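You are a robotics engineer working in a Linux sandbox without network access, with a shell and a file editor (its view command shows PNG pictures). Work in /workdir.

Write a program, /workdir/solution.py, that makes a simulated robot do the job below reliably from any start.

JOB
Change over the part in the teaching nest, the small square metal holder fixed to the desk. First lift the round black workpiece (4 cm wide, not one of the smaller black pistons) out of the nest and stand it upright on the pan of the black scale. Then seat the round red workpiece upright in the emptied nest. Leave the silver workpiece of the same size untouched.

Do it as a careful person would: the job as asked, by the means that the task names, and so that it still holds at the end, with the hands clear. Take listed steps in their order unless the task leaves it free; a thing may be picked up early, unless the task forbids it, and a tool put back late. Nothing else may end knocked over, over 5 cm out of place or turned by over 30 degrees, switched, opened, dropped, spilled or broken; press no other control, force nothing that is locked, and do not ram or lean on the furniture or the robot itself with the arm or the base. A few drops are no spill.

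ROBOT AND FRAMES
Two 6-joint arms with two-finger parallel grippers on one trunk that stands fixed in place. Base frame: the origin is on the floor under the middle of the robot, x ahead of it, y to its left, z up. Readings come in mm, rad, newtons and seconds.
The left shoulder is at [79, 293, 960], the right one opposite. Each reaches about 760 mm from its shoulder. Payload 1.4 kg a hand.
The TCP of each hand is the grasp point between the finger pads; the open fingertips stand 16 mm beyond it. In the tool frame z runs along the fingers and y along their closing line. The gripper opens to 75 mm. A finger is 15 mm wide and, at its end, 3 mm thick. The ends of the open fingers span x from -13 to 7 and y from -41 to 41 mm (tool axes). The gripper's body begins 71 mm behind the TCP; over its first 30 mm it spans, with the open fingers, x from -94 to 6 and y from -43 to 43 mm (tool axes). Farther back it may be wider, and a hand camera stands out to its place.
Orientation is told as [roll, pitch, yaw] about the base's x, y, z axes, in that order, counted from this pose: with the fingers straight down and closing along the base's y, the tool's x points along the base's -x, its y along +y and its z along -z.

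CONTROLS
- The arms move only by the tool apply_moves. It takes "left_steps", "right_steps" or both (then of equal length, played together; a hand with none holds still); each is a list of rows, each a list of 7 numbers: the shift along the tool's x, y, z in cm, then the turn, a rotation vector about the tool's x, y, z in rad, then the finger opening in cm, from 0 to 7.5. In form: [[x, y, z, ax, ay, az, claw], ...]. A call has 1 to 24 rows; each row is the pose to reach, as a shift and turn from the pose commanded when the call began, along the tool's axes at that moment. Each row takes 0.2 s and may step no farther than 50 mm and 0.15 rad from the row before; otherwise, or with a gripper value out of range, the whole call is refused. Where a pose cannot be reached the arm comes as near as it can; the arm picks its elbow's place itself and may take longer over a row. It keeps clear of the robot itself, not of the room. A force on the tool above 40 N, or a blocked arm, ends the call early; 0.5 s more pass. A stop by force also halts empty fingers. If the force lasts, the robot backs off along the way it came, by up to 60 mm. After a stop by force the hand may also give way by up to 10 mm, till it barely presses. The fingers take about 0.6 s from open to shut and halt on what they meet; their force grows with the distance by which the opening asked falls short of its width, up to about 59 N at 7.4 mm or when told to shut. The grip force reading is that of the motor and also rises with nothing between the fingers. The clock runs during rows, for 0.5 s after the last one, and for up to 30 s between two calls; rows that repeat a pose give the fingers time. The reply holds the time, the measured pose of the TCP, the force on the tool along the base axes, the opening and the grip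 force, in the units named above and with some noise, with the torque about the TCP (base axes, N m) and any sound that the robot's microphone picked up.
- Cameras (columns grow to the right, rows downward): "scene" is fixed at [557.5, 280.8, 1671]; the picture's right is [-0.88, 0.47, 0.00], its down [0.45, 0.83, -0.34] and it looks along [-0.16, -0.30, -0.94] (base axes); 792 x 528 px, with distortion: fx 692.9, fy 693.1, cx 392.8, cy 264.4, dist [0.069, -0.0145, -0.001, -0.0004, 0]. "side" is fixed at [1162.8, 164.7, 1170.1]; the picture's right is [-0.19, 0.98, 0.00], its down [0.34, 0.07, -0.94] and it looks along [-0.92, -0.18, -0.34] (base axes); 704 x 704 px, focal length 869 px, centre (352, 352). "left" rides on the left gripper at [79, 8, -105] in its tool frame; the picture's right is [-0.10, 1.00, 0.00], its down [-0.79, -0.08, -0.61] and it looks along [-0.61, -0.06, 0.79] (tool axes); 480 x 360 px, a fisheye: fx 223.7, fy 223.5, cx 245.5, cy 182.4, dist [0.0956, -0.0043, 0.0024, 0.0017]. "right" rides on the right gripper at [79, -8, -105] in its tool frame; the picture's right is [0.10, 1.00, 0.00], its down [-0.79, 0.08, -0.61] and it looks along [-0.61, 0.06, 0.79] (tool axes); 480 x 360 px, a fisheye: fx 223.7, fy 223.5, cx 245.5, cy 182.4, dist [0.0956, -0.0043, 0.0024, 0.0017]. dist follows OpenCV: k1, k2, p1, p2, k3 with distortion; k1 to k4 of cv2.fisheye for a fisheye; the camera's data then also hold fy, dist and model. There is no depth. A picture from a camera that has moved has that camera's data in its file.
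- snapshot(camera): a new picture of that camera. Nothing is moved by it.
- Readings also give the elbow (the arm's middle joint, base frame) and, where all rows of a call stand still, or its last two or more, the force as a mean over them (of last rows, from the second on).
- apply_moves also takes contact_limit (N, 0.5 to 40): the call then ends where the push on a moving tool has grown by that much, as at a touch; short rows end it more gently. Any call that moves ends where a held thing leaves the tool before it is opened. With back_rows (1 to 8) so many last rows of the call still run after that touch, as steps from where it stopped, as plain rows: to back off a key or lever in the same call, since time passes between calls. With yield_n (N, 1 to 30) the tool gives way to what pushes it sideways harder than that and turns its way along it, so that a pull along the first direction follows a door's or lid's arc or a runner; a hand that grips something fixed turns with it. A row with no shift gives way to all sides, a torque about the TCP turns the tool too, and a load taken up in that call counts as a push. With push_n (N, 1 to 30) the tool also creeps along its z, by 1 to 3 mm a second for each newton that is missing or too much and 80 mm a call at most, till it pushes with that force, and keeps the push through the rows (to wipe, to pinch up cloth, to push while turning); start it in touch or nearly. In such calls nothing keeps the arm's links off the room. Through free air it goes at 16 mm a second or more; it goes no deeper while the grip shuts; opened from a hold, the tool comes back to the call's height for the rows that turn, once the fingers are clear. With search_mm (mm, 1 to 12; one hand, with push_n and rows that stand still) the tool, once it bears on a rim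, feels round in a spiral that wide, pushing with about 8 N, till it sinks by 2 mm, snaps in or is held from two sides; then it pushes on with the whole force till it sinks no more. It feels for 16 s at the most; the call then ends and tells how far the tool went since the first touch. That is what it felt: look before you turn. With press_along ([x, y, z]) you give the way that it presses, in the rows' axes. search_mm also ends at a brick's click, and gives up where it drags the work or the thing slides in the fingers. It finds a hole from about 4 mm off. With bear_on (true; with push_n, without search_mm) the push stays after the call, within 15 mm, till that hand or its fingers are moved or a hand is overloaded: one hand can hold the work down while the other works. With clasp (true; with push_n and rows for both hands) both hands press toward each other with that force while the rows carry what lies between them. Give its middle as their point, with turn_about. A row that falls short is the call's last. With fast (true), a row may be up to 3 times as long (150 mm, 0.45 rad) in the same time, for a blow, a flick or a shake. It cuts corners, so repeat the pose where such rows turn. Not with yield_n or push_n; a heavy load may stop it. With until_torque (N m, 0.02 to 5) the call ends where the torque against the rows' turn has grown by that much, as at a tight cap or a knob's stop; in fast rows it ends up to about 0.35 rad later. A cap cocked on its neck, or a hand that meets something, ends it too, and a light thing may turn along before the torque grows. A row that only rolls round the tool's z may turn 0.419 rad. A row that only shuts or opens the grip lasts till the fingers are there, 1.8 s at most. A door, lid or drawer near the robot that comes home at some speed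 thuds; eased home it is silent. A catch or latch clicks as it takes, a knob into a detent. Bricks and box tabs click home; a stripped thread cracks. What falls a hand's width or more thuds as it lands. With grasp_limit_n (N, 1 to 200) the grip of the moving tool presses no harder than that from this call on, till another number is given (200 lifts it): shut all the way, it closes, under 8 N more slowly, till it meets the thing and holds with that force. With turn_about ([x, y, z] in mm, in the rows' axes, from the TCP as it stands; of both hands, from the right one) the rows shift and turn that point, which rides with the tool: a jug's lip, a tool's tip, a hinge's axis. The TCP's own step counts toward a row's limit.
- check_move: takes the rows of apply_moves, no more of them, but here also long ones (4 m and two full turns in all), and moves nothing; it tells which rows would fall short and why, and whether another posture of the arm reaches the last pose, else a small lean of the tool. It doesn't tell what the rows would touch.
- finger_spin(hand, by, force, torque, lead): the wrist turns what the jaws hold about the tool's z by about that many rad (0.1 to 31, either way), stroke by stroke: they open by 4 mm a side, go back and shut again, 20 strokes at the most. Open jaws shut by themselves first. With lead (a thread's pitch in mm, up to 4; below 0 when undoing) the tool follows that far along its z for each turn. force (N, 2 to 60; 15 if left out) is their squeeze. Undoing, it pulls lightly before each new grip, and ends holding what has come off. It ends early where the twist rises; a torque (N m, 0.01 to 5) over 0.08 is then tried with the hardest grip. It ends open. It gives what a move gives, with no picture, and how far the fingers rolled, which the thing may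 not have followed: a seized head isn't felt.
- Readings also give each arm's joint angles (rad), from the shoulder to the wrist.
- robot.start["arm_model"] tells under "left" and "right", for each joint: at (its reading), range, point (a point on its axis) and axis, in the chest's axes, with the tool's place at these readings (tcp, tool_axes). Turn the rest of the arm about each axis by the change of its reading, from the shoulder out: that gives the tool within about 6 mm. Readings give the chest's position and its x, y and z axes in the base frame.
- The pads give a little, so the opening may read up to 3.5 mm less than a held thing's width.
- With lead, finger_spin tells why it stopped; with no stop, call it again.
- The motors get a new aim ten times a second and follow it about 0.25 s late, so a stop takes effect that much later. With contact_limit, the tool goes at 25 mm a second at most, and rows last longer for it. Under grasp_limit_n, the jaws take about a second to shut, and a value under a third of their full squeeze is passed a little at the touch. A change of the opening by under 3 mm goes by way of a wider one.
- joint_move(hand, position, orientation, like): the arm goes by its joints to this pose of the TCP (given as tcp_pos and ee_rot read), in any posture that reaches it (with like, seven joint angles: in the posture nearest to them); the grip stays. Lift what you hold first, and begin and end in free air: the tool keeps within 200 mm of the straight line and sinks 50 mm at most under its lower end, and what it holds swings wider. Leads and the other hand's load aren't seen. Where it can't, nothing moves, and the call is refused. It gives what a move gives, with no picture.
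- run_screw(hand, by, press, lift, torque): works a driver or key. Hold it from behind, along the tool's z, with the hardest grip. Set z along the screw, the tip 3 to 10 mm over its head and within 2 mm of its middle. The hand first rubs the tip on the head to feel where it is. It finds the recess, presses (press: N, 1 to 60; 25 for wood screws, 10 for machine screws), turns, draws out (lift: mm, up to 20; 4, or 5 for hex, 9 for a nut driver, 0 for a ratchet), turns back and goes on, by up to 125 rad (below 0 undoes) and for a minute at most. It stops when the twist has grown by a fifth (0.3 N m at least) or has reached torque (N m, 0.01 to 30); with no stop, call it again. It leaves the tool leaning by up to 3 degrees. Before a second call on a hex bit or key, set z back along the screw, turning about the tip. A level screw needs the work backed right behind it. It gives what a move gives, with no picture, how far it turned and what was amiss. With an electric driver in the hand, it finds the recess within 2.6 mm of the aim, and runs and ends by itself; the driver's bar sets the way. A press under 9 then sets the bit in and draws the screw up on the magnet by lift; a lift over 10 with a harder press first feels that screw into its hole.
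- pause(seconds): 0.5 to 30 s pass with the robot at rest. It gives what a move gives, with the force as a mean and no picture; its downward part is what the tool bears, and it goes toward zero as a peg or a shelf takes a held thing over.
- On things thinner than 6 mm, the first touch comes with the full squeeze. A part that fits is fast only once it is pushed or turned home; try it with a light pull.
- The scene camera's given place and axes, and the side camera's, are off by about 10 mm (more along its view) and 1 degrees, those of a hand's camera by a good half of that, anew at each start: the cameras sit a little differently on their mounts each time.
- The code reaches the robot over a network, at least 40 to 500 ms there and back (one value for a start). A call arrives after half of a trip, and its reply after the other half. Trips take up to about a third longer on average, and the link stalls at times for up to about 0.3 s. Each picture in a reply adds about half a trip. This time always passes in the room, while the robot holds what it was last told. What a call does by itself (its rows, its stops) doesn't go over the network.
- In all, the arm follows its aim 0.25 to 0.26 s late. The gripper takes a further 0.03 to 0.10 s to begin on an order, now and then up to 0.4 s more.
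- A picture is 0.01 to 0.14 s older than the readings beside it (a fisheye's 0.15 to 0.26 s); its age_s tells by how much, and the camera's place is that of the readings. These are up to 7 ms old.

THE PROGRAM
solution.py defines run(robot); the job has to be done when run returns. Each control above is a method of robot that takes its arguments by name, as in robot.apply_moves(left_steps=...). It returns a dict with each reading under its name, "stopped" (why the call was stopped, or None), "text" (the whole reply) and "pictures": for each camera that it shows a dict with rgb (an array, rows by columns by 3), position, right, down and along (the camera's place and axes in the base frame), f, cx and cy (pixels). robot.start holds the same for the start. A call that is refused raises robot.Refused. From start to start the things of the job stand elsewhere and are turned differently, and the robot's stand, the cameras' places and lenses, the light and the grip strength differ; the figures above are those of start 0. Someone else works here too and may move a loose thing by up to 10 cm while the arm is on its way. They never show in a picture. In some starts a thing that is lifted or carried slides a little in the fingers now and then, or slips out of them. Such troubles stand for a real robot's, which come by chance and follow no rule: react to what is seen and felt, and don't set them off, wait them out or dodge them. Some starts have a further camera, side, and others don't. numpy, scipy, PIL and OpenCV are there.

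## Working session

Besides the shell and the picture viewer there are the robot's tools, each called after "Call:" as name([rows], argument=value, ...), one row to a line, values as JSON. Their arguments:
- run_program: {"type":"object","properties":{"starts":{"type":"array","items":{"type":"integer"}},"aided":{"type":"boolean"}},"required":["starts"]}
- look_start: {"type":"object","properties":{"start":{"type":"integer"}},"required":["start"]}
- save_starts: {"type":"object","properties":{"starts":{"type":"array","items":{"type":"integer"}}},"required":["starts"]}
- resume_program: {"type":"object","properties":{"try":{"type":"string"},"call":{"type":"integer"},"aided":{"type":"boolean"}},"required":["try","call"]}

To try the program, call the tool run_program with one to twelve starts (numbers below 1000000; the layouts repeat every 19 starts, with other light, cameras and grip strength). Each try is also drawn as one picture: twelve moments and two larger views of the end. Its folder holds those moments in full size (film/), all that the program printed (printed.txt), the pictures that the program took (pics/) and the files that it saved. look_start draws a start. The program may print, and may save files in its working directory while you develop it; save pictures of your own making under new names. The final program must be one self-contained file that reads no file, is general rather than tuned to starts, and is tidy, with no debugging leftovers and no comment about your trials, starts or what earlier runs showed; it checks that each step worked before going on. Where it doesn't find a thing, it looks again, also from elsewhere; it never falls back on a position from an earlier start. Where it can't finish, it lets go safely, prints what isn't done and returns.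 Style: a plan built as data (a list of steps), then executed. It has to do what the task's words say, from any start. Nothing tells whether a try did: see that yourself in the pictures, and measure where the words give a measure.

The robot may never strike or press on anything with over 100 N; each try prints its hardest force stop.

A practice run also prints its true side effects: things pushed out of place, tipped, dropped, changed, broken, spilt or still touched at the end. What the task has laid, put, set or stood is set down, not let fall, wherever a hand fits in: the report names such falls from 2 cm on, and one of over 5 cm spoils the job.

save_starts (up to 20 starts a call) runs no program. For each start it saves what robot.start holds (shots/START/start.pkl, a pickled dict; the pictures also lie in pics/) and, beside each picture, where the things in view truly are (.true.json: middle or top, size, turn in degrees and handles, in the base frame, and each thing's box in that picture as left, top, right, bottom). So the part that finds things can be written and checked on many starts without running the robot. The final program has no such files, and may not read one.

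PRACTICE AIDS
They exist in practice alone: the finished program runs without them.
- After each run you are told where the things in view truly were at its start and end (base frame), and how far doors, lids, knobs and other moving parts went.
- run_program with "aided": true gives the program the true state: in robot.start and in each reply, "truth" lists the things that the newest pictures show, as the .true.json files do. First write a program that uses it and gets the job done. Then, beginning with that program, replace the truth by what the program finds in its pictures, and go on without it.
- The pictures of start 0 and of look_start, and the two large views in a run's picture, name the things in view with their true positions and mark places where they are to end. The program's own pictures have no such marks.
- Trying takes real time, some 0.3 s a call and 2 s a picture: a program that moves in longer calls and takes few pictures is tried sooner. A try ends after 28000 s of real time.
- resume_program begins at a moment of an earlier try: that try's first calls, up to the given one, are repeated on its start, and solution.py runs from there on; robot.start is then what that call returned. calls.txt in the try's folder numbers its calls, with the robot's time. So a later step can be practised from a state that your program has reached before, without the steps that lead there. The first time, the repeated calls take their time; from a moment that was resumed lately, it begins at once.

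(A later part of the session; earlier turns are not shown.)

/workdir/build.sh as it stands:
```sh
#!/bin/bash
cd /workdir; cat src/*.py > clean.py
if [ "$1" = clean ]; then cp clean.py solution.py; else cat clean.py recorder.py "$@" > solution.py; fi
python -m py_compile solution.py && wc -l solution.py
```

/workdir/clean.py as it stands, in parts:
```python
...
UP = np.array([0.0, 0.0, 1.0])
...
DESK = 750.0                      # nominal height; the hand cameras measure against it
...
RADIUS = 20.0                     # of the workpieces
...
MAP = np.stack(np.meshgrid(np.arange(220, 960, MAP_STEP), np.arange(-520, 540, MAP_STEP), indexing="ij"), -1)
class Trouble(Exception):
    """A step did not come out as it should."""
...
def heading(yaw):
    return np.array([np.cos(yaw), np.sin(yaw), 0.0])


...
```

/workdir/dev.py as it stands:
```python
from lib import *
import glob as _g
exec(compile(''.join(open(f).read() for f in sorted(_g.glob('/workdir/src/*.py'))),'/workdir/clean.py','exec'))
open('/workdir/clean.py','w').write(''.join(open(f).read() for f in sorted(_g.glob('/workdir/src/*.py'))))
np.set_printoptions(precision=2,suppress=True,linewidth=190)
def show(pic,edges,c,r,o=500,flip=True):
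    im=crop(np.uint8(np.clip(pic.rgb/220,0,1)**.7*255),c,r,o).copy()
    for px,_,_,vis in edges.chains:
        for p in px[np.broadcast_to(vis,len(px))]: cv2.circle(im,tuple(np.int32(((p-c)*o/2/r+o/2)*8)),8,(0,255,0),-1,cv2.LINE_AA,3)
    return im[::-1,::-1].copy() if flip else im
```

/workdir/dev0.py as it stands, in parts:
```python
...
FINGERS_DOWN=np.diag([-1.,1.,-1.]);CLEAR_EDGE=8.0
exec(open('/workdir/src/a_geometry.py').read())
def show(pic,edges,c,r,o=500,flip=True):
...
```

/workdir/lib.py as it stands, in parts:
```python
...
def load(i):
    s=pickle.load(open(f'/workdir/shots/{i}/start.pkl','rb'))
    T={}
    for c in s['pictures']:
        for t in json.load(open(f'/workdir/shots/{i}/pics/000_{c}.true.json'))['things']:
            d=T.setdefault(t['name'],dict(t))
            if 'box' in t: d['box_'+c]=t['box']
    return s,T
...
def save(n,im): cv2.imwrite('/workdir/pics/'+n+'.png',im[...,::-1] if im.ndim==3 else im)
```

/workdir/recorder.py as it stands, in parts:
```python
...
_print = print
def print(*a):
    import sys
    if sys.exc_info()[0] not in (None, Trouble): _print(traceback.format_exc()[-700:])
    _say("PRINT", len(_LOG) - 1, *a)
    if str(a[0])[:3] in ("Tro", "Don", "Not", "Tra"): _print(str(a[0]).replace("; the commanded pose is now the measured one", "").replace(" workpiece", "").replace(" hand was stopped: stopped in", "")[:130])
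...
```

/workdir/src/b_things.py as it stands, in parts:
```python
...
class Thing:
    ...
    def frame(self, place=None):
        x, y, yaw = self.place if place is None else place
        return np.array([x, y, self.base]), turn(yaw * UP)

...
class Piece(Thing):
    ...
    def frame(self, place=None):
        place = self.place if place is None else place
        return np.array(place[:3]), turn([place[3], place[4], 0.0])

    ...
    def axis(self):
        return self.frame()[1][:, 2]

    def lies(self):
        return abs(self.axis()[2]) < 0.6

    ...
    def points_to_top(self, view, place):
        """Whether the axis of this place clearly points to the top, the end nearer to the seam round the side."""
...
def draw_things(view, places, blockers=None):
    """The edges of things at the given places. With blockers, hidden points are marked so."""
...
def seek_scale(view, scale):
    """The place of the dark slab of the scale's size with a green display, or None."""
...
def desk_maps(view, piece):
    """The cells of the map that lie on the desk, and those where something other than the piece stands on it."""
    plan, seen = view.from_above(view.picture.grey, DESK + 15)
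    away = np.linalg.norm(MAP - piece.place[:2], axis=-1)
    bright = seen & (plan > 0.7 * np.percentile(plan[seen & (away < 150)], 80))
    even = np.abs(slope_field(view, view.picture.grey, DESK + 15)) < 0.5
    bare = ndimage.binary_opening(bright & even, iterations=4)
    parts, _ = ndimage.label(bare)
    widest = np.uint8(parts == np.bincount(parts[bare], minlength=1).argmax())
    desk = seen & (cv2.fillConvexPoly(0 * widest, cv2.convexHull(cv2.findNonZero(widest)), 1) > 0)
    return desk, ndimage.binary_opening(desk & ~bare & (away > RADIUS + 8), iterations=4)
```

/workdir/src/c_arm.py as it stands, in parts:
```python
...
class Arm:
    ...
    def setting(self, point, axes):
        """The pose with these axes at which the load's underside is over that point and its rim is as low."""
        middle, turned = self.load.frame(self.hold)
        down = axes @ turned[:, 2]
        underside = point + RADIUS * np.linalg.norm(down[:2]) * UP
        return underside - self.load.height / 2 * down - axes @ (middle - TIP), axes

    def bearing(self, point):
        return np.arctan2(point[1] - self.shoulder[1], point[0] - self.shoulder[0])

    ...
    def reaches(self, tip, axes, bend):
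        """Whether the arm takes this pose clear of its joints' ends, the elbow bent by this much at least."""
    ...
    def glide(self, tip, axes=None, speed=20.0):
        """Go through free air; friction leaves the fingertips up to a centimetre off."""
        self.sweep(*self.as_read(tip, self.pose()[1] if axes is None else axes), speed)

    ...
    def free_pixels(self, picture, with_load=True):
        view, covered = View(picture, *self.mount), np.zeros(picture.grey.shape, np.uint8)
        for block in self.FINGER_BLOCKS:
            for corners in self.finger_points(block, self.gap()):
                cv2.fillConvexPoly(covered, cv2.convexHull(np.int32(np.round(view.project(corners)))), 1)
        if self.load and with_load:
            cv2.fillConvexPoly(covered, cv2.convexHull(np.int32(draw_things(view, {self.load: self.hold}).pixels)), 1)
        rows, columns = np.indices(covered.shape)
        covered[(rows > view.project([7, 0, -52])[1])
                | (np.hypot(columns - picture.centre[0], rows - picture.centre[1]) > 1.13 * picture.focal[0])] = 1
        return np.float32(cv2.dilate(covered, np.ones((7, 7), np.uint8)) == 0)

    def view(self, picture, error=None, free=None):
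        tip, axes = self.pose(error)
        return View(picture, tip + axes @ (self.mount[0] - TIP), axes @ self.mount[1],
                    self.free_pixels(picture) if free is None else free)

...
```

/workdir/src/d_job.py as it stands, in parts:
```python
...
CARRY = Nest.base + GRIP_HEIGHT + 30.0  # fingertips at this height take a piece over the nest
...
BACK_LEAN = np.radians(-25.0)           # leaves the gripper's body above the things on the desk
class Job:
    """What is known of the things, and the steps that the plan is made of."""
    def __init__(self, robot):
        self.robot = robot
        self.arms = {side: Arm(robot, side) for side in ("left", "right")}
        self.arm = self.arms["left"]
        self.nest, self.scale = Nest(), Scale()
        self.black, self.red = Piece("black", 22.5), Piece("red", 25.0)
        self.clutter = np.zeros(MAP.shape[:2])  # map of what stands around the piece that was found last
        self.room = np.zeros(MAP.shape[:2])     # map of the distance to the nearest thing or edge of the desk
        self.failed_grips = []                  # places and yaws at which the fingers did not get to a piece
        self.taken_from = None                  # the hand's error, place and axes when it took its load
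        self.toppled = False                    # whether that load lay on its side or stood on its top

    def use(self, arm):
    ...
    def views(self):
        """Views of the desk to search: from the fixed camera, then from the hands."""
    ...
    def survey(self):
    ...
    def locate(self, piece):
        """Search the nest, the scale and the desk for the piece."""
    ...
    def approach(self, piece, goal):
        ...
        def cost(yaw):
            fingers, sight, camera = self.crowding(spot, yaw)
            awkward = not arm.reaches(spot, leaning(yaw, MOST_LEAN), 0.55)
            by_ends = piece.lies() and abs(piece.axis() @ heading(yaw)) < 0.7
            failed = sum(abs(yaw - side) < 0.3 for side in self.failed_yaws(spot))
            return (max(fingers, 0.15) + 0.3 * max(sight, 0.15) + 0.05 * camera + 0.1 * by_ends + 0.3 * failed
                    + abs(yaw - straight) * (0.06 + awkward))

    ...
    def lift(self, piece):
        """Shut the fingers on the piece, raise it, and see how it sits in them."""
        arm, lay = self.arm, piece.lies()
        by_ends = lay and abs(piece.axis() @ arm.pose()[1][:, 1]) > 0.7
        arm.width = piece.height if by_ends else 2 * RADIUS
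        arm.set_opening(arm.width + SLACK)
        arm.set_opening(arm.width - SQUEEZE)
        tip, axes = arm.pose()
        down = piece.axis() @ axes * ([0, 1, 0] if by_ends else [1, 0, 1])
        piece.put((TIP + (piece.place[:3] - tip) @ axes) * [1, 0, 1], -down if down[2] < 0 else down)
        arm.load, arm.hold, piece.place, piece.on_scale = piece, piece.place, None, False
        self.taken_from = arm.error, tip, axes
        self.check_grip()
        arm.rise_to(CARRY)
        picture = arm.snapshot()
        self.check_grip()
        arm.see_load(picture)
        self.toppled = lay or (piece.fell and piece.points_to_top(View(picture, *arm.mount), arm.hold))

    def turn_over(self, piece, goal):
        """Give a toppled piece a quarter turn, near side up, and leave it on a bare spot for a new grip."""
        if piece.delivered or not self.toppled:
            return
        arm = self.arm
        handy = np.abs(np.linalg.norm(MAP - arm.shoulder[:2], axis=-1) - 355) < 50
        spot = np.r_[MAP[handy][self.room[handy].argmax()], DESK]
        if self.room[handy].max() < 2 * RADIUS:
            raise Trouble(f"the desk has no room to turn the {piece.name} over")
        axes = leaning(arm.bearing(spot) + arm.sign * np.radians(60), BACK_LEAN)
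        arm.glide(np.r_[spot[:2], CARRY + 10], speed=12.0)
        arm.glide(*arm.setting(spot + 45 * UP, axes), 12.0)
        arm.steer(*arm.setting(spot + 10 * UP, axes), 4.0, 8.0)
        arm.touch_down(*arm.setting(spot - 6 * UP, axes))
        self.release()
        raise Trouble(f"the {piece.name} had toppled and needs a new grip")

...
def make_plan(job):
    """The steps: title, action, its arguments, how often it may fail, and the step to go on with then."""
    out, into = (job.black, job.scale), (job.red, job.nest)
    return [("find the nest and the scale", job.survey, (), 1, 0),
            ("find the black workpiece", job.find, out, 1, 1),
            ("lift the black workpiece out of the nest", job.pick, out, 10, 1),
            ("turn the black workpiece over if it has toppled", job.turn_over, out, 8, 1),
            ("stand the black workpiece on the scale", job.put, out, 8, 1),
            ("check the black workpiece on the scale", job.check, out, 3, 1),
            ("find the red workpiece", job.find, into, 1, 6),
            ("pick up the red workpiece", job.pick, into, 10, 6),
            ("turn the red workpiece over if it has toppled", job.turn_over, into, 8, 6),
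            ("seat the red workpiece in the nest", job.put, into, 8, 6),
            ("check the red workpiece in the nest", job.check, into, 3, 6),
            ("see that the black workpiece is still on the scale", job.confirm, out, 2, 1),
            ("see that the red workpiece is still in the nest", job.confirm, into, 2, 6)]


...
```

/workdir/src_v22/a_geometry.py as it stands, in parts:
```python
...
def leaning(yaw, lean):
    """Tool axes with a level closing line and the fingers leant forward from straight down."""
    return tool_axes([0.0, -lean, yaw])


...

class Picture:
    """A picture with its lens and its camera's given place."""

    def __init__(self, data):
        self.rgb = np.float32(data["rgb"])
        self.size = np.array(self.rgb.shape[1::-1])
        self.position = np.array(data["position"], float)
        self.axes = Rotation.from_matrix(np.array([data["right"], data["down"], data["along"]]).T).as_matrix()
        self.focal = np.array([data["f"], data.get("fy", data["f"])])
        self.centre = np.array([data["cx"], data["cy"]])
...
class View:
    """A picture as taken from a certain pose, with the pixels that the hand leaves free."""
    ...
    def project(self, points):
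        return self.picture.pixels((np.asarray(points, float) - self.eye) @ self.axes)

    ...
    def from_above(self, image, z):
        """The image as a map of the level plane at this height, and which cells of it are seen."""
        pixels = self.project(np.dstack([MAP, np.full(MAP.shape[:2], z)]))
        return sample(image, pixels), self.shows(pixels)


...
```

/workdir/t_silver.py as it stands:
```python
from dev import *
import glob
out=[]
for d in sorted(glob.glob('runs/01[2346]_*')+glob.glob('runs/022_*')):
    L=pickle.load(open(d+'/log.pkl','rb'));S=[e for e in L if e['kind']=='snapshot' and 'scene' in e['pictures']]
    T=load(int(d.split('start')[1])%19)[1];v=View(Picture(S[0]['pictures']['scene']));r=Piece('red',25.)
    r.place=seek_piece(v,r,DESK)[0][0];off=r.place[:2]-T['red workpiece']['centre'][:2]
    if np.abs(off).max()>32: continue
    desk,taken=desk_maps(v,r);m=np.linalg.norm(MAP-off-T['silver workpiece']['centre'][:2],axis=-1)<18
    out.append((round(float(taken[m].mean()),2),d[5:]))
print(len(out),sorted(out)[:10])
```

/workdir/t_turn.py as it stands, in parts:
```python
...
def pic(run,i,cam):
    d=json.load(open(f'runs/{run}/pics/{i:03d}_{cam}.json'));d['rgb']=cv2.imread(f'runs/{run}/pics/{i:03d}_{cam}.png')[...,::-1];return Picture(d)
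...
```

```bash
cd /workdir && cp -r src src_v23 && cat > ed.py <<'E'
def edit(p,pairs):
    s=open(p).read()
    for a,b in pairs:
        assert s.count(a)==1,(p,a,s.count(a))
        s=s.replace(a,b)
    open(p,'w').write(s)
E
python - <<'E'
from ed import edit
edit('src/a_geometry.py',[('''class Picture:
''','''def cover(mask, pixels):
    """Fill the hull of these (column, row) places in the mask, and return the mask."""
    return cv2.fillConvexPoly(mask, cv2.convexHull(np.int32(np.round(pixels))), 1)


class Picture:
''')])
edit('src/c_arm.py',[("cv2.fillConvexPoly(covered, cv2.convexHull(np.int32(np.round(view.project(corners)))), 1)","cover(covered, view.project(corners))"),
("cv2.fillConvexPoly(covered, cv2.convexHull(np.int32(draw_things(view, {self.load: self.hold}).pixels)), 1)","cover(covered, draw_things(view, {self.load: self.hold}).pixels)")])
edit('src/b_things.py',[("""    desk = seen & (cv2.fillConvexPoly(0 * widest, cv2.convexHull(cv2.findNonZero(widest)), 1) > 0)
    return desk, ndimage.binary_opening(desk & ~bare & (away > RADIUS + 8), iterations=4)
""","""    desk = seen & (cover(0 * widest, cv2.findNonZero(widest)) > 0)
    blot = cover(0 * view.picture.grey, draw_things(view, {piece: piece.place}).pixels)
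    own = ndimage.binary_dilation(view.from_above(blot, DESK + 15)[0] > 0.5, iterations=3) | (away < RADIUS + 8)
    return desk, ndimage.binary_opening(desk & ~bare & ~own, iterations=4)
""")])
edit('src/d_job.py',[
("""        self.toppled = lay or (piece.fell and piece.points_to_top(View(picture, *arm.mount), arm.hold))
""","""        reversed_ = piece.fell and piece.points_to_top(View(picture, *arm.mount), arm.hold)
        self.top = piece.frame(arm.hold)[1][:, 2] * (1 if reversed_ else -1)
"""),
("""        self.toppled = False                    # whether that load lay on its side or stood on its top
""","""        self.top = None                         # the way that load's top faces, in the tool frame
"""),
("""        arm, lay = self.arm, piece.lies()
        by_ends = lay and abs(""","""        arm = self.arm
        by_ends = piece.lies() and abs("""),
])
s=open('src/d_job.py').read().replace('reversed_','top_first')
a=s.index('    def turn_over');b=s.index('        arm.glide(np.r_[spot[:2], CARRY + 10], speed=12.0)')
s=s[:a]+'''    def turn_over(self, piece):
        """Turn a toppled piece a step toward upright and leave it on a bare spot for a new grip.

        Held by its ends, it is swung till its top faces the arm; else it gets a quarter turn, near side up.
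        """
        if piece.delivered or (self.taken_from[2] @ self.top)[2] > 0.6:
            return
        arm = self.arm
        handy = np.abs(np.linalg.norm(MAP - arm.shoulder[:2], axis=-1) - 355) < 50
        spot = np.r_[MAP[handy][self.room[handy].argmax()], DESK]
        swings = [np.sign(self.top[1]) * 70] if abs(self.top[1]) > 0.7 else arm.sign * np.arange(0, 80, 10)
        ways = [leaning(arm.bearing(spot) + np.radians(swing), BACK_LEAN) for swing in swings]
        axes = next((axes for axes in ways if arm.reaches(*arm.setting(spot + 45 * UP, axes), 0.45)), None)
        if axes is None or self.room[handy].max() < 2 * RADIUS:
            raise Trouble(f"the desk has no room to turn the {piece.name} over")
'''+s[b:]
s=s.replace('job.turn_over, out, 8, 1)','job.turn_over, (job.black,), 12, 1)').replace('job.turn_over, into, 8, 6)','job.turn_over, (job.red,), 12, 6)')
open('src/d_job.py','w').write(s)
E
python t_turn.py | head -3; python t_silver.py; cat > t_room.py <<'E'
from dev import *
import glob
for d in sorted(glob.glob('runs/01[234]_*')):
    L=pickle.load(open(d+'/log.pkl','rb'));S=[e for e in L if e['kind']=='snapshot' and 'scene' in e['pictures']]
    class R: start=L[0]
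    j=Job(R);j.views=lambda:iter([View(Picture(S[0]['pictures']['scene']))]);j.survey();j.locate(j.red);o=[]
    for arm in j.arms.values():
        handy=np.abs(np.linalg.norm(MAP-arm.shoulder[:2],axis=-1)-355)<50;spot=np.r_[MAP[handy][j.room[handy].argmax()],DESK]
        arm.error=np.array([-25,0,-10,0,.06,0])
        o.append((spot[:2].astype(int).tolist(),int(j.room[handy].max()),''.join('#' if arm.reaches(spot+70*UP,leaning(arm.bearing(spot)+np.radians(w),BACK_LEAN),.45) else '.' for w in(-80,-70,-50,0,50,70,80))))
    print(d[5:],o)
E
python t_room.py
```

```text
48 [598.99  31.19 761.25] 633 [(np.float64(-28.0), array([0.05, 0.  , 0.  ]), True), (np.float64(62.0), array([0.  , 0.82, 1.  ]), False)]
110 [ 466.08 -341.81  770.  ] 408 [(np.float64(30.0), array([0., 0., 0.]), True), (np.float64(-60.0), array([0.27, 0.  , 0.  ]), True)]
165 [ 466.11 -227.02  770.  ] 413 [(np.float64(-63.0), array([0., 0., 0.]), True), (np.float64(27.0), array([0., 0., 0.]), True)]
43 [(0.62, '016_start108'), (0.64, '014_start11'), (0.7, '016_start114'), (0.75, '014_start14'), (0.75, '022_start201'), (0.76, '013_start0'), (0.77, '022_start200'), (0.78, '013_start10'), (0.78, '014_start6'), (0.78, '022_start208')]
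012_start2 [([426, 128], 60, '##...##'), ([464, -328], 104, '##...##')]
013_start0 [([396, 112], 112, '##...##'), ([410, -366], 128, '###.###')]
013_start10 [([456, 220], 90, '##...##'), ([462, -316], 74, '##...##')]
013_start15 [([450, 192], 84, '##...##'), ([424, -166], 58, '##...##')]
013_start16 [([426, 128], 84, '##...##'), ([458, -372], 123, '##...##')]
013_start5 [([454, 208], 68, '##...##'), ([464, -326], 80, '##...##')]
013_start7 [([460, 238], 67, '##...##'), ([460, -246], 70, '##...##')]
014_start1 [([416, 108], 84, '##...##'), ([460, -274], 124, '##...##')]
014_start11 [([456, 216], 104, '##...##'), ([444, -218], 90, '##...##')]
014_start12 [([424, 124], 96, '##...##'), ([460, -326], 124, '##...##')]
014_start13 [([448, 186], 67, '##...##'), ([464, -328], 88, '##...##')]
014_start14 [([420, 254], 83, '###.###'), ([462, -348], 124, '##...##')]
014_start17 [([456, 220], 106, '##...##'), ([416, -354], 128, '###.###')]
014_start18 [([452, 198], 100, '##...##'), ([462, -350], 112, '##...##')]
014_start3 [([458, 258], 120, '##...##'), ([464, -328], 118, '##...##')]
014_start4 [([396, 230], 72, '###.###'), ([444, -338], 124, '##...##')]
014_start6 [([438, 262], 105, '##...##'), ([398, -186], 68, '###.###')]
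014_start8 [([384, 60], 108, '##...##'), ([386, -340], 108, '###.###')]
014_start9 [([398, 78], 102, '##...##'), ([422, -364], 124, '###..##')]
```

```bash
cd /workdir && cat > t_c.py <<'E'
from t_turn import *
j=Job(R);j.arm=a=j.arms['right']
j.views=lambda:iter([View(pic('023_start395',6,'scene'))]);j.survey();j.black.fell=True
v=View(pic('023_start395',110,'scene'));j.views=lambda:iter([v]);j.locate(j.black)
plan,_=v.from_above(v.picture.rgb,DESK+15);plan=np.uint8(np.clip(plan,0,255));o=plan.copy();o[j.clutter>0,0]=255;o[j.clutter>0,1:]//=2
r,c=np.int32((j.black.place[:2]-MAP[0,0])/2)
save('a',cv2.resize(np.hstack([x[r-70:r+70,c-70:c+70] for x in(plan,o)]),None,fx=3.5,fy=3.5))
E
python t_c.py
```

```text
(no output)
```

View /workdir/pics/a.png

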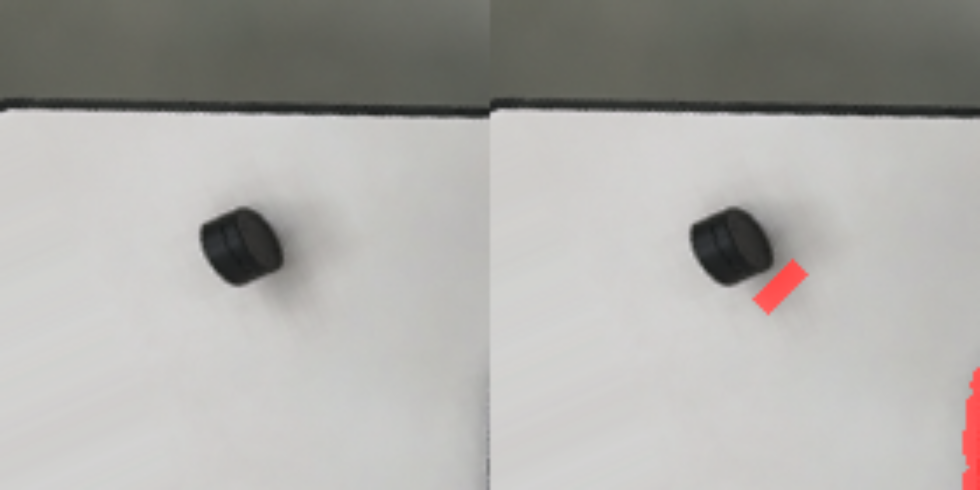

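```bash
cd /workdir && python - <<'E'
from ed import edit
edit('src/b_things.py',[("""    blot = cover(0 * view.picture.grey, draw_things(view, {piece: piece.place}).pixels)
    own = ndimage.binary_dilation(view.from_above(blot, DESK + 15)[0] > 0.5, iterations=3) | (away < RADIUS + 8)
    return desk, ndimage.binary_opening(desk & ~bare & ~own, iterations=4)
""","""    return desk, ndimage.binary_opening(desk & ~bare & (away > RADIUS + 8), iterations=4)
""")])
edit('src/d_job.py',[("0.1 * by_ends","0.22 * by_ends")])
E
python - <<'E'
from t_turn import *
j=Job(R);j.views=lambda:iter([View(pic('023_start395',6,'scene'))]);j.survey()
open('exp4.py','w').write(f'''

# experiment: go on from a fallen black piece; the first lying grip is by the ends
def _survey(s):
    v = next(s.views()); s.scale.place = seek_scale(v, s.scale); s.nest.place = np.array({j.nest.place.tolist()}); s.black.fell = True
Job.survey = _survey
_ap = Job.approach; _once = []
def _approach(s, piece, goal):
    yaw, lean = _ap(s, piece, goal)
    if piece.lies() and not _once:
        _once.append(1); st = s.arm.bearing(piece.place); _print("chose", np.degrees(yaw - st), abs(piece.axis() @ heading(yaw)))
        yaw = st + (yaw - st) % np.pi - np.pi / 2
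    return yaw, lean
Job.approach = _approach
''')
E
./build.sh exp4.py; sed -n '44,49p' runs/023_start395/calls.txt
```

```text
1283 solution.py
44 74.9 s pause
45 75.2 s snapshot
46 76.8 s apply_moves
47 78.0 s pause
48 79.3 s pause
49 79.5 s snapshot
```

Call:
resume_program(try="023_start395", call=48, aided=true)

```text
start 395: the program ran to its end; ended at 598 s after 347 calls; force stops 0; side effects: none; picture: runs/024_start395/film.png
truly, at the start (base frame, mm): black workpiece middle [679.0, 31.0, 799.0], turned 13.0 degrees; parts scale pan top [648.0, -105.0, 768.0], turned -90.0 degrees; red workpiece middle [420.0, 115.0, 762.0], turned -15.0 degrees; teaching nest on the desk top [685.0, 35.0, 788.0], turned -90.0 degrees; silver workpiece middle [540.0, 302.0, 762.0], turned 28.0 degrees; parts scale tare button middle [544.0, -160.0, 769.0], slid to -0.0 (shut 0.0, open 2.0); parts scale middle [630.0, -105.0, 759.0], turned -90.0 degrees
truly, at the end (base frame, mm): black workpiece middle [650.0, -103.0, 779.0], turned 29.0 degrees; parts scale pan top [648.0, -105.0, 768.0], turned -90.0 degrees; red workpiece middle [685.0, 35.0, 800.0], turned -33.0 degrees; teaching nest on the desk top [685.0, 35.0, 788.0], turned -90.0 degrees; silver workpiece middle [540.0, 302.0, 762.0], turned 28.0 degrees; parts scale tare button middle [544.0, -160.0, 769.0], slid to -0.0 (shut 0.0, open 2.0)
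truly, parts that move: parts scale tare button slides from 0 (shut) to 2 (open) mm: -0 at the start, -0 to -0 on the way, -0 at the end; feed key slides from 0 (shut) to 2 (open) mm: -0 at the start, -0 to -0 on the way, -0 at the end; swing key slides from 0 (shut) to 2 (open) mm: -0 at the start, -0 to -0 on the way, -0 at the end; test key slides from 0 (shut) to 2 (open) mm: -0 at the start, -0 to -0 on the way, -0 at the end
Trouble in 'turn the black over if it has toppled': the black had toppled and needs a new grip
chose -68.71551303605641 0.9999997498103467
Trouble in 'turn the black over if it has toppled': the black had toppled and needs a new grip
Trouble in 'turn the black over if it has toppled': the black had toppled and needs a new grip
Trouble in 'pick up the red': the left row 9 (left hand): the held thing left the tool
Trouble in 'pick up the red': the left row 10 (left hand): the held thing left the tool
Done.
```

```bash
cd /workdir && ./build.sh clean && awk 'length>120' solution.py; grep -n "print(" solution.py; wc -l solution.py; python -c "import ast;ast.parse(open('solution.py').read())"; ls
```

```text
1224 solution.py
1204:        print(f"Trouble in '{title}': {trouble}")
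1224:    print("Not done: " + "; ".join(step[0] for step in plan[index:]) if plan[index:] else "Done.")
1224 solution.py
__pycache__
brief.py
brief2.py
build.sh
cal2.py
calls.py
cam.py
clean.py
dev.py
dev0.py
ed.py
exp1.py
exp2.py
exp3.py
exp4.py
final_a.py
fing.py
fitnest.py
fric.py
head_explore.py
kin.py
leads.py
lib.py
m.py
mk_nest.py
nb.py
nestcal.py
nestlooks.pkl
pics
recorder.py
runs
shots
solution.py
src
src_v16
src_v17
src_v19
src_v20
src_v22
src_v23
start0
summ.py
t_c.py
t_chain.py
t_clut.py
t_depth.py
t_hand.py
t_loc.py
t_loc2.py
t_loc3.py
t_margin.py
t_r.py
t_room.py
t_scale.py
t_scene.py
t_seam.py
t_seq.py
t_silver.py
t_turn.py
tr.py
v.py
```

```bash
cd /workdir && sed -n 1,420p solution.py
```

```text
"""Change over the part in the teaching nest: black workpiece to the scale, red one into the nest.

The fixed camera says roughly where things are. Each hand then steers by its own camera: the outline
of the fingers gives the camera's mount, and the outlines of the things give the hand's true pose.
Lengths are in mm and angles in rad, in the base frame unless told otherwise.
"""
import cv2
import numpy as np
from scipy import ndimage
from scipy.spatial.transform import Rotation

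UP = np.array([0.0, 0.0, 1.0])
FINGERS_DOWN = np.diag([-1.0, 1.0, -1.0])
TIP = np.array([7.0, 0.0, 16.0])  # between the fingers' lowest corners, in the tool frame
DESK = 750.0                      # nominal height; the hand cameras measure against it
TRAVEL = DESK + 105.0             # empty fingers pass over everything at this height
RADIUS = 20.0                     # of the workpieces
CLEAR_EDGE = 8.0                  # step in grey levels at which an edge is half trusted
MAP_STEP = 2.0
MAP = np.stack(np.meshgrid(np.arange(220, 960, MAP_STEP), np.arange(-520, 540, MAP_STEP), indexing="ij"), -1)


class Trouble(Exception):
    """A step did not come out as it should."""


# ---------------------------------------------------------------- geometry and edge fitting

def turn(vector):
    return Rotation.from_rotvec(vector).as_matrix()


def turn_vector(matrix):
    return Rotation.from_matrix(matrix).as_rotvec()


def heading(yaw):
    return np.array([np.cos(yaw), np.sin(yaw), 0.0])


def tool_axes(roll_pitch_yaw):
    return Rotation.from_euler("xyz", roll_pitch_yaw).as_matrix() @ FINGERS_DOWN


def leaning(yaw, lean):
    """Tool axes with a level closing line and the fingers leant forward from straight down."""
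    return tool_axes([0.0, -lean, yaw])


def yaw_and_lean(axes):
    return np.arctan2(-axes[0, 1], axes[1, 1]), np.arctan2(-axes[2, 0], -axes[2, 2])


def line(a, b, count):
    """Evenly spaced points between two corners, without the corners themselves."""
    a, b = np.asarray(a, float), np.asarray(b, float)
    return a + np.outer((np.arange(count) + 1.0) / (count + 1), b - a)


def arc(radius, z, begin=0.0, end=2 * np.pi, count=24):
    angle = np.linspace(begin, end, count)
    return np.c_[radius * np.cos(angle), radius * np.sin(angle), np.full(count, float(z))]


def sample(image, pixels):
    """Bilinear look-up at an array of (column, row) places."""
    flat = np.float32(pixels).reshape(len(pixels), -1, 2)
    values = cv2.remap(image, flat, None, cv2.INTER_LINEAR, borderMode=cv2.BORDER_REPLICATE)
    return values.reshape(pixels.shape[:-1] + image.shape[2:])


def cover(mask, pixels):
    """Fill the hull of these (column, row) places in the mask, and return the mask."""
    return cv2.fillConvexPoly(mask, cv2.convexHull(np.int32(np.round(pixels))), 1)


class Picture:
    """A picture with its lens and its camera's given place."""

    def __init__(self, data):
        self.rgb = np.float32(data["rgb"])
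        self.size = np.array(self.rgb.shape[1::-1])
        self.position = np.array(data["position"], float)
        self.axes = Rotation.from_matrix(np.array([data["right"], data["down"], data["along"]]).T).as_matrix()
        self.focal = np.array([data["f"], data.get("fy", data["f"])])
        self.centre = np.array([data["cx"], data["cy"]])
        self.dist = np.array(data.get("dist", np.zeros(5)), float)
        self.fisheye = data.get("model") == "fisheye"
        self.rgb *= 200.0 / np.percentile(self.rgb.reshape(-1, 3), 93, axis=0).astype(np.float32)
        self.grey = self.rgb.mean(axis=2)
        self.bright = self.rgb.max(axis=2)
        self.darkness = -self.grey
        red, green, blue = np.moveaxis(self.rgb, 2, 0)
        self.unredness = np.minimum(np.maximum(green, blue) + np.abs(green - blue) - red, 0)
        self.red_as_dark = 0.6 * green + 1.5 * self.unredness
        self.shades = 120 * np.log(self.grey + 15)  # brings out black on black

    def pixels(self, seen):
        """Pixels of points given in the camera's own frame."""
        k = self.dist
        if self.fisheye:
            off = np.hypot(seen[..., 0], seen[..., 1]) + 1e-9
            angle = np.arctan2(off, seen[..., 2])
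            bent = angle * np.polyval([k[3], k[2], k[1], k[0], 1.0], angle ** 2)
            return seen[..., :2] * (bent / off)[..., None] * self.focal + self.centre
        depth = np.maximum(seen[..., 2], 1.0)
        x, y = np.clip(seen[..., 0] / depth, -1.2, 1.2), np.clip(seen[..., 1] / depth, -1.2, 1.2)
        r2 = x * x + y * y
        gain = 1 + r2 * (k[0] + r2 * (k[1] + r2 * k[4]))
        return np.stack([x * gain + 2 * k[2] * x * y + k[3] * (r2 + 2 * x * x),
                         y * gain + 2 * k[3] * x * y + k[2] * (r2 + 2 * y * y)], -1) * self.focal + self.centre


class View:
    """A picture as taken from a certain pose, with the pixels that the hand leaves free."""

    def __init__(self, picture, eye=None, axes=None, free=None):
        self.picture = picture
        self.eye = picture.position if eye is None else eye
        self.axes = picture.axes if axes is None else axes
        self.free = free

    def project(self, points):
        return self.picture.pixels((np.asarray(points, float) - self.eye) @ self.axes)

    def shows(self, pixels):
        inside = np.all((pixels > 3) & (pixels < self.picture.size - 4), axis=-1)
        return inside if self.free is None else inside & (sample(self.free, pixels) > 0.5)

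    def from_above(self, image, z):
        """The image as a map of the level plane at this height, and which cells of it are seen."""
        pixels = self.project(np.dstack([MAP, np.full(MAP.shape[:2], z)]))
        return sample(image, pixels), self.shows(pixels)


class Edges:
    """Chains of points along a thing's edges, as they fall in a picture.

    Each chain is (pixels, image, inside, visible). With a pixel as inside, the image has to
    brighten away from that pixel; with None, a step of either sign counts.
    """

    def __init__(self, chains):
        self.chains = chains
        self.pixels = np.vstack([chain[0] for chain in chains])

    def profiles(self, offsets):
        """Normals, visibility, and the edge strength at the offsets along each normal."""
        normals, visible, strength = [], [], []
        for pixels, image, inside, seen in self.chains:
            normal = np.gradient(pixels, axis=0)[:, ::-1] * [1, -1]
            normal /= np.linalg.norm(normal, axis=1, keepdims=True) + 1e-9
            if inside is not None:
                normal *= np.sign(np.sum(normal * (pixels - inside), axis=1, keepdims=True))
            at = pixels[:, None] + offsets(normal)
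            step = sample(image, at + 0.7 * normal[:, None]) - sample(image, at - 0.7 * normal[:, None])
            step = ndimage.gaussian_filter1d(step, 1.0, axis=0, mode="nearest")
            normals.append(normal)
            visible.append(np.broadcast_to(seen, len(pixels)))
            strength.append(np.abs(step) if inside is None else np.maximum(step, 0))
        return np.vstack(normals), np.concatenate(visible), np.vstack(strength)

    def best_shift(self, reach):
        """The shift in the picture that lays the chains best on its edges, and its score."""
        span = np.arange(-reach, reach + 0.1, 1.0)
        shifts = np.stack(np.meshgrid(span, span), -1).reshape(-1, 2)
        _, visible, strength = self.profiles(lambda normal: shifts[None])
        if visible.sum() < 10:
            return np.zeros(2), 0.0
        score = (strength / (strength + CLEAR_EDGE))[visible].mean(axis=0)
        return shifts[score.argmax()], score.max()

    def nearest(self, spread):
        """For each point: its normal, the distance along it to an edge, and the trust in that."""
        span = np.arange(-2.5 * spread - 1, 2.5 * spread + 1.1, 0.25)
        normals, visible, strength = self.profiles(lambda normal: span[None, :, None] * normal[:, None])
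        strength = ndimage.gaussian_filter1d(strength, 1.5, axis=1, mode="nearest")
        before, here, after = strength[:, :-2], strength[:, 1:-1], strength[:, 2:]
        worth = ((here > before) & (here >= after)) * here ** 2 / (here ** 2 + CLEAR_EDGE ** 2)
        pick = (np.arange(len(here)), np.argmax(worth * np.exp(-0.5 * (span[1:-1] / spread) ** 2), axis=1))
        bend = np.minimum(before[pick] - 2 * here[pick] + after[pick], -1e-6)
        distance = span[1:-1][pick[1]] + 0.125 * np.clip((before[pick] - after[pick]) / bend, -1, 1)
        return normals, distance, worth[pick] * visible, visible

    def agreement(self):
        """The share of the visible points that lie on an edge of the picture."""
        _, distance, trust, visible = self.nearest(0.8)
        return np.sum(trust * np.exp(-0.5 * (distance / 0.8) ** 2)) / max(visible.sum(), 20)


def slopes(draw, values, spread):
    """How the drawn pixels move with each value, per unit of that value's spread."""
    base = draw(values, False).pixels
    return np.stack([(draw(values + 0.01 * change, False).pixels - base) / 0.01 if change.any() else 0 * base
                     for change in np.diag(spread)], -1)


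def fit_edges(draw, guess, spread, reach=0, variants=((),)):
    """Adjust the values that draw() takes till its edges lie on those of the picture.

    spread is how far each value may be off. With a reach in pixels, the edges are first sought that
    far around, from the guess as changed by each variant: (index, change) pairs.
    Returns the values and the share of the visible edges that found their match.
    """
    guess, spread = np.array(guess, float), np.array(spread, float)
    starts = []
    for variant in variants:
        values, score = guess.copy(), 0.0
        for index, change in variant:
            values[index] += change
        for span in (reach, 4) if reach else ():
            shift, score = draw(values, True).best_shift(span)
            rows = slopes(draw, values, spread)
            rows, wanted = rows.reshape(-1, len(values)), np.tile(shift, len(rows))
            values += spread * np.linalg.solve(rows.T @ rows + np.eye(len(values)) * 30, rows.T @ wanted)
        starts.append((score, values))
    results = []
    for _, values in sorted(starts, key=lambda start: -start[0])[:max(3, len(starts) // 2)]:
        for width in (2.0, 1.5, 1.2, 1.0, 0.8, 0.8):
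            normals, distance, trust, _ = draw(values, True).nearest(width)
            rows = np.einsum("nk,nkv->nv", normals, slopes(draw, values, spread))
            change = np.zeros(len(values))
            for _ in range(4):
                weight = trust / (1 + ((distance - rows @ change) / (0.5 * width)) ** 2) / (0.6 * width) ** 2
                change = np.linalg.solve(rows.T @ (rows * weight[:, None]) + np.eye(len(values)),
                                         rows.T @ (weight * distance) - (values - guess) / (spread + 1e-12))
            values = values + spread * change
        results.append((values, draw(values, True).agreement()))
    return max(results, key=lambda result: result[1])


# ---------------------------------------------------------------- the things and their outlines

class Thing:
    """A rigid thing. Its place is a short list of values, which frame() turns into origin and axes."""

    name = ""
    base = DESK
    loose = True
    place = None
    least_match = 0.4  # share of its outline that a hand's picture has to show

    def frame(self, place=None):
        x, y, yaw = self.place if place is None else place
        return np.array([x, y, self.base]), turn(yaw * UP)

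    def local(self, points):
        origin, axes = self.frame()
        return (points - origin) @ axes

    def bears(self, spots):
        """Whether these x, y lie over the thing."""
        origin, axes = self.frame()
        return np.all(np.abs((spots - origin[:2]) @ axes[:2, :2]) < self.HALF, axis=-1)


def behind_boxes(points, eye, boxes):
    hidden = np.zeros(len(points), bool)
    ray = eye - points + 1e-9
    for low, high in boxes:
        a, b = (np.add(low, 0.3) - points) / ray, (np.subtract(high, 0.3) - points) / ray
        hidden |= np.maximum(np.minimum(a, b).max(axis=1), 0) < np.minimum(np.maximum(a, b).min(axis=1), 1)
    return hidden


class Nest(Thing):
    """A tray on a post and a foot plate. The origin is the middle of its floor; it is open toward -x."""

    name = "nest"
    base = DESK + 38.0
    loose = False
    HALF = 27.0
    LEEWAY = 3.0  # how far from the seat a piece may be set down
    WALL = 9.8
    TRAY = (-26.3, 29.4, 30.0, 25.6, -11.0)  # front, back, half width, half inner width, underside
    PLATE = (29.2, 39.8, -34.6)              # half length, half width, top

    def outline(self, eye, picture):
        """Chains of (points, image, a point on the side where the image is darker or None)."""
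        front, back, y, inner, under = self.TRAY
        px, py, top = self.PLATE
        h, dark, light = self.WALL, picture.grey, picture.darkness
        aslant = eye[2] < 1.2 * np.hypot(eye[0], eye[1])  # from above the metal may glare
        edges = [((front, -y, under), (front, y, under), 20, light, (front, 0, -4)),
                 ((front, -inner, 0), (front, inner, 0), 20, light, (front, 0, -4)),
                 ((back, -inner, h), (back, inner, h), 14, dark, (0, 0, 0)),
                 ((-px, -py, top - 2.6), (-px, py, top - 2.6), 14, light, (0, 0, top))]
        for s in (-1, 1):
            edges += [((front, s * y, under), (back, s * y, under), 10, dark, None),
                      ((front, s * y, h), (back, s * y, h), 10, dark, None),
                      ((front, s * inner, h), (inner, s * inner, h), 18, dark, (0, 0, h)),
                      ((front, s * y, under), (front, s * y, h), 6, dark, None),
                      ((back, s * y, under), (back, s * y, h), 6, dark, None),
                      ((front, s * inner, 0), (front, s * inner, h), 10, light, (front, s * y, h / 2)),
                      ((s * px, -py, top), (s * px, py, top), 26, dark, (0, 0, top)),
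                      ((-px, s * py, top), (px, s * py, top), 18, dark, (0, 0, top))]
        return [(line(a, b, count), image, inside if aslant else None) for a, b, count, image, inside in edges]

    def hides(self, points, eye, own):
        front, back, y, inner, under = self.TRAY
        return behind_boxes(points, eye, [
            ((front, -y, under), (back, y, 0)), ((inner, -y, -1), (back, y, self.WALL)),
            ((front, inner, -1), (back, y, self.WALL)), ((front, -y, -1), (back, -inner, self.WALL)),
            ((-12, -12, -38), (12, 12, under))])

    def seat(self):
        return self.frame()[0]

    def between_walls(self, tip):
        return self.place is not None and self.bears(tip[:2]) and tip[2] < self.base + self.WALL + 4

    def seats(self, piece, doubt=0.0):
        return np.all(np.abs(self.local(piece.foot())) < [7 + doubt, 7 + doubt, 3]) and not piece.lies()


class Scale(Thing):
    """A flat black slab. The origin is on the desk under its middle; the display is toward -x."""

    name = "scale"
    HALF = np.array([109.7, 85.3])
    LEEWAY = 10.0
    HEIGHT = 18.0
    PAN = np.array([18.0, 0.0, HEIGHT])
    PAN_HALF = 70.0

    def outline(self, eye, picture):
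        chains = []
        for out in np.array([(1, 0), (-1, 0), (0, 1), (0, -1)]):
            middle, along = out * self.HALF, out[::-1] * (self.HALF - 20)
            z = 2.5 if (eye[:2] - middle) @ out > 0 else 16.5
            chains.append((line((*(middle - along), z), (*(middle + along), z), 28), picture.grey, (0, 0, 16.5)))
        return chains

    def hides(self, points, eye, own):
        return behind_boxes(points, eye, [] if own else [((*-self.HALF, 0), (*self.HALF, self.HEIGHT))])

    def seat(self):
        origin, axes = self.frame()
        return origin + axes @ self.PAN

    def misleads(self, point):
        """Whether the point is at either end, where corners, display and lettering may pass for a black piece."""
        return self.bears(point[:2]) and abs(self.local(point)[0]) > self.HALF[0] - 44

    def seats(self, piece, doubt=0.0):
        off = np.abs(self.local(piece.foot()) - self.PAN)[:2].max()
        return off < self.PAN_HALF - RADIUS + doubt and not piece.lies()


class Piece(Thing):
    """A round workpiece. Its place is its middle and the x and y of the turn that tilts it."""

    def __init__(self, colour, height):
        self.name, self.colour, self.height = colour + " workpiece", colour, height
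        self.least_match = 0.55 if colour == "red" else 0.4
        self.on_scale = False
        self.fell = False  # once it has left the fingers unasked, it may lie any way
        self.delivered = False

    def frame(self, place=None):
        place = self.place if place is None else place
        return np.array(place[:3]), turn([place[3], place[4], 0.0])

    def put(self, middle, axis):
        side = np.cross(UP, axis)
        angle = np.arctan2(np.linalg.norm(side), axis[2])
        self.place = np.r_[middle, side[:2] * angle / (np.linalg.norm(side) + 1e-9)]

    def tilt_doubt(self):
        return [0.15 * self.fell] * 2

    def axis(self):
        return self.frame()[1][:, 2]

    def lies(self):
        return abs(self.axis()[2]) < 0.6

    def foot(self):
        return self.place[:3] - (RADIUS if self.lies() else self.height / 2) * UP

    def points_to_top(self, view, place):
        """Whether the axis of this place clearly points to the top, the end nearer to the seam round the side."""
        middle, axes = self.frame(place)
        toward = np.arctan2(*((view.eye - middle) @ axes)[1::-1])
        side = np.array([arc(RADIUS, z, toward - 0.8, toward + 0.8) for z in np.linspace(-6, 6, 48)])
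        shades = sample(view.picture.shades, view.project(middle + side @ axes.T))
        seam = np.abs(ndimage.gaussian_filter(shades, 2, order=(2, 0), mode="nearest")).mean(axis=1)
        return seam[28:].max() > 2.5 * seam[:20].max()

    def outline(self, eye, picture):
        half, r = self.height / 2 - 0.3, RADIUS - 0.3
        toward = np.arctan2(eye[1], eye[0])
        wide = np.arccos(min(0.98, RADIUS / (np.hypot(eye[0], eye[1]) + 1e-9)))
        near, far = (toward - wide, toward + wide), (toward + wide, toward - wide + 2 * np.pi)
        chains = [arc(r, s * half, *(far if s * eye[2] > half else near)) for s in (-1, 1)]
        chains += [line(RADIUS * heading(a) - half * UP, RADIUS * heading(a) + half * UP, 10) for a in near]
        if self.colour == "black" and self.on_scale:
            return [(points, picture.shades, None) for points in chains]
        image = picture.red_as_dark if self.colour == "red" else picture.bright
        return [(points, image, (0, 0, 0)) for points in chains]

    def hides(self, points, eye, own):
        if own:
            return np.zeros(len(points), bool)
        ray = (eye - points) / np.linalg.norm(eye - points, axis=1, keepdims=True)
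        way = points + np.arange(0, 200, 2.0)[:, None, None] * ray
        return np.any((np.hypot(way[..., 0], way[..., 1]) < RADIUS + 1.5)
                      & (np.abs(way[..., 2]) < self.height / 2 + 1.5), axis=0)


def draw_things(view, places, blockers=None):
    """The edges of things at the given places. With blockers, hidden points are marked so."""
    chains = []
    for thing, place in places.items():
        origin, axes = thing.frame(place)
        outline = thing.outline((view.eye - origin) @ axes, view.picture)
        points = origin + np.vstack([chain[0] for chain in outline]) @ axes.T
        pixels = view.project(points)
        if blockers is None:
            chains.append((pixels, None, None, None))
```

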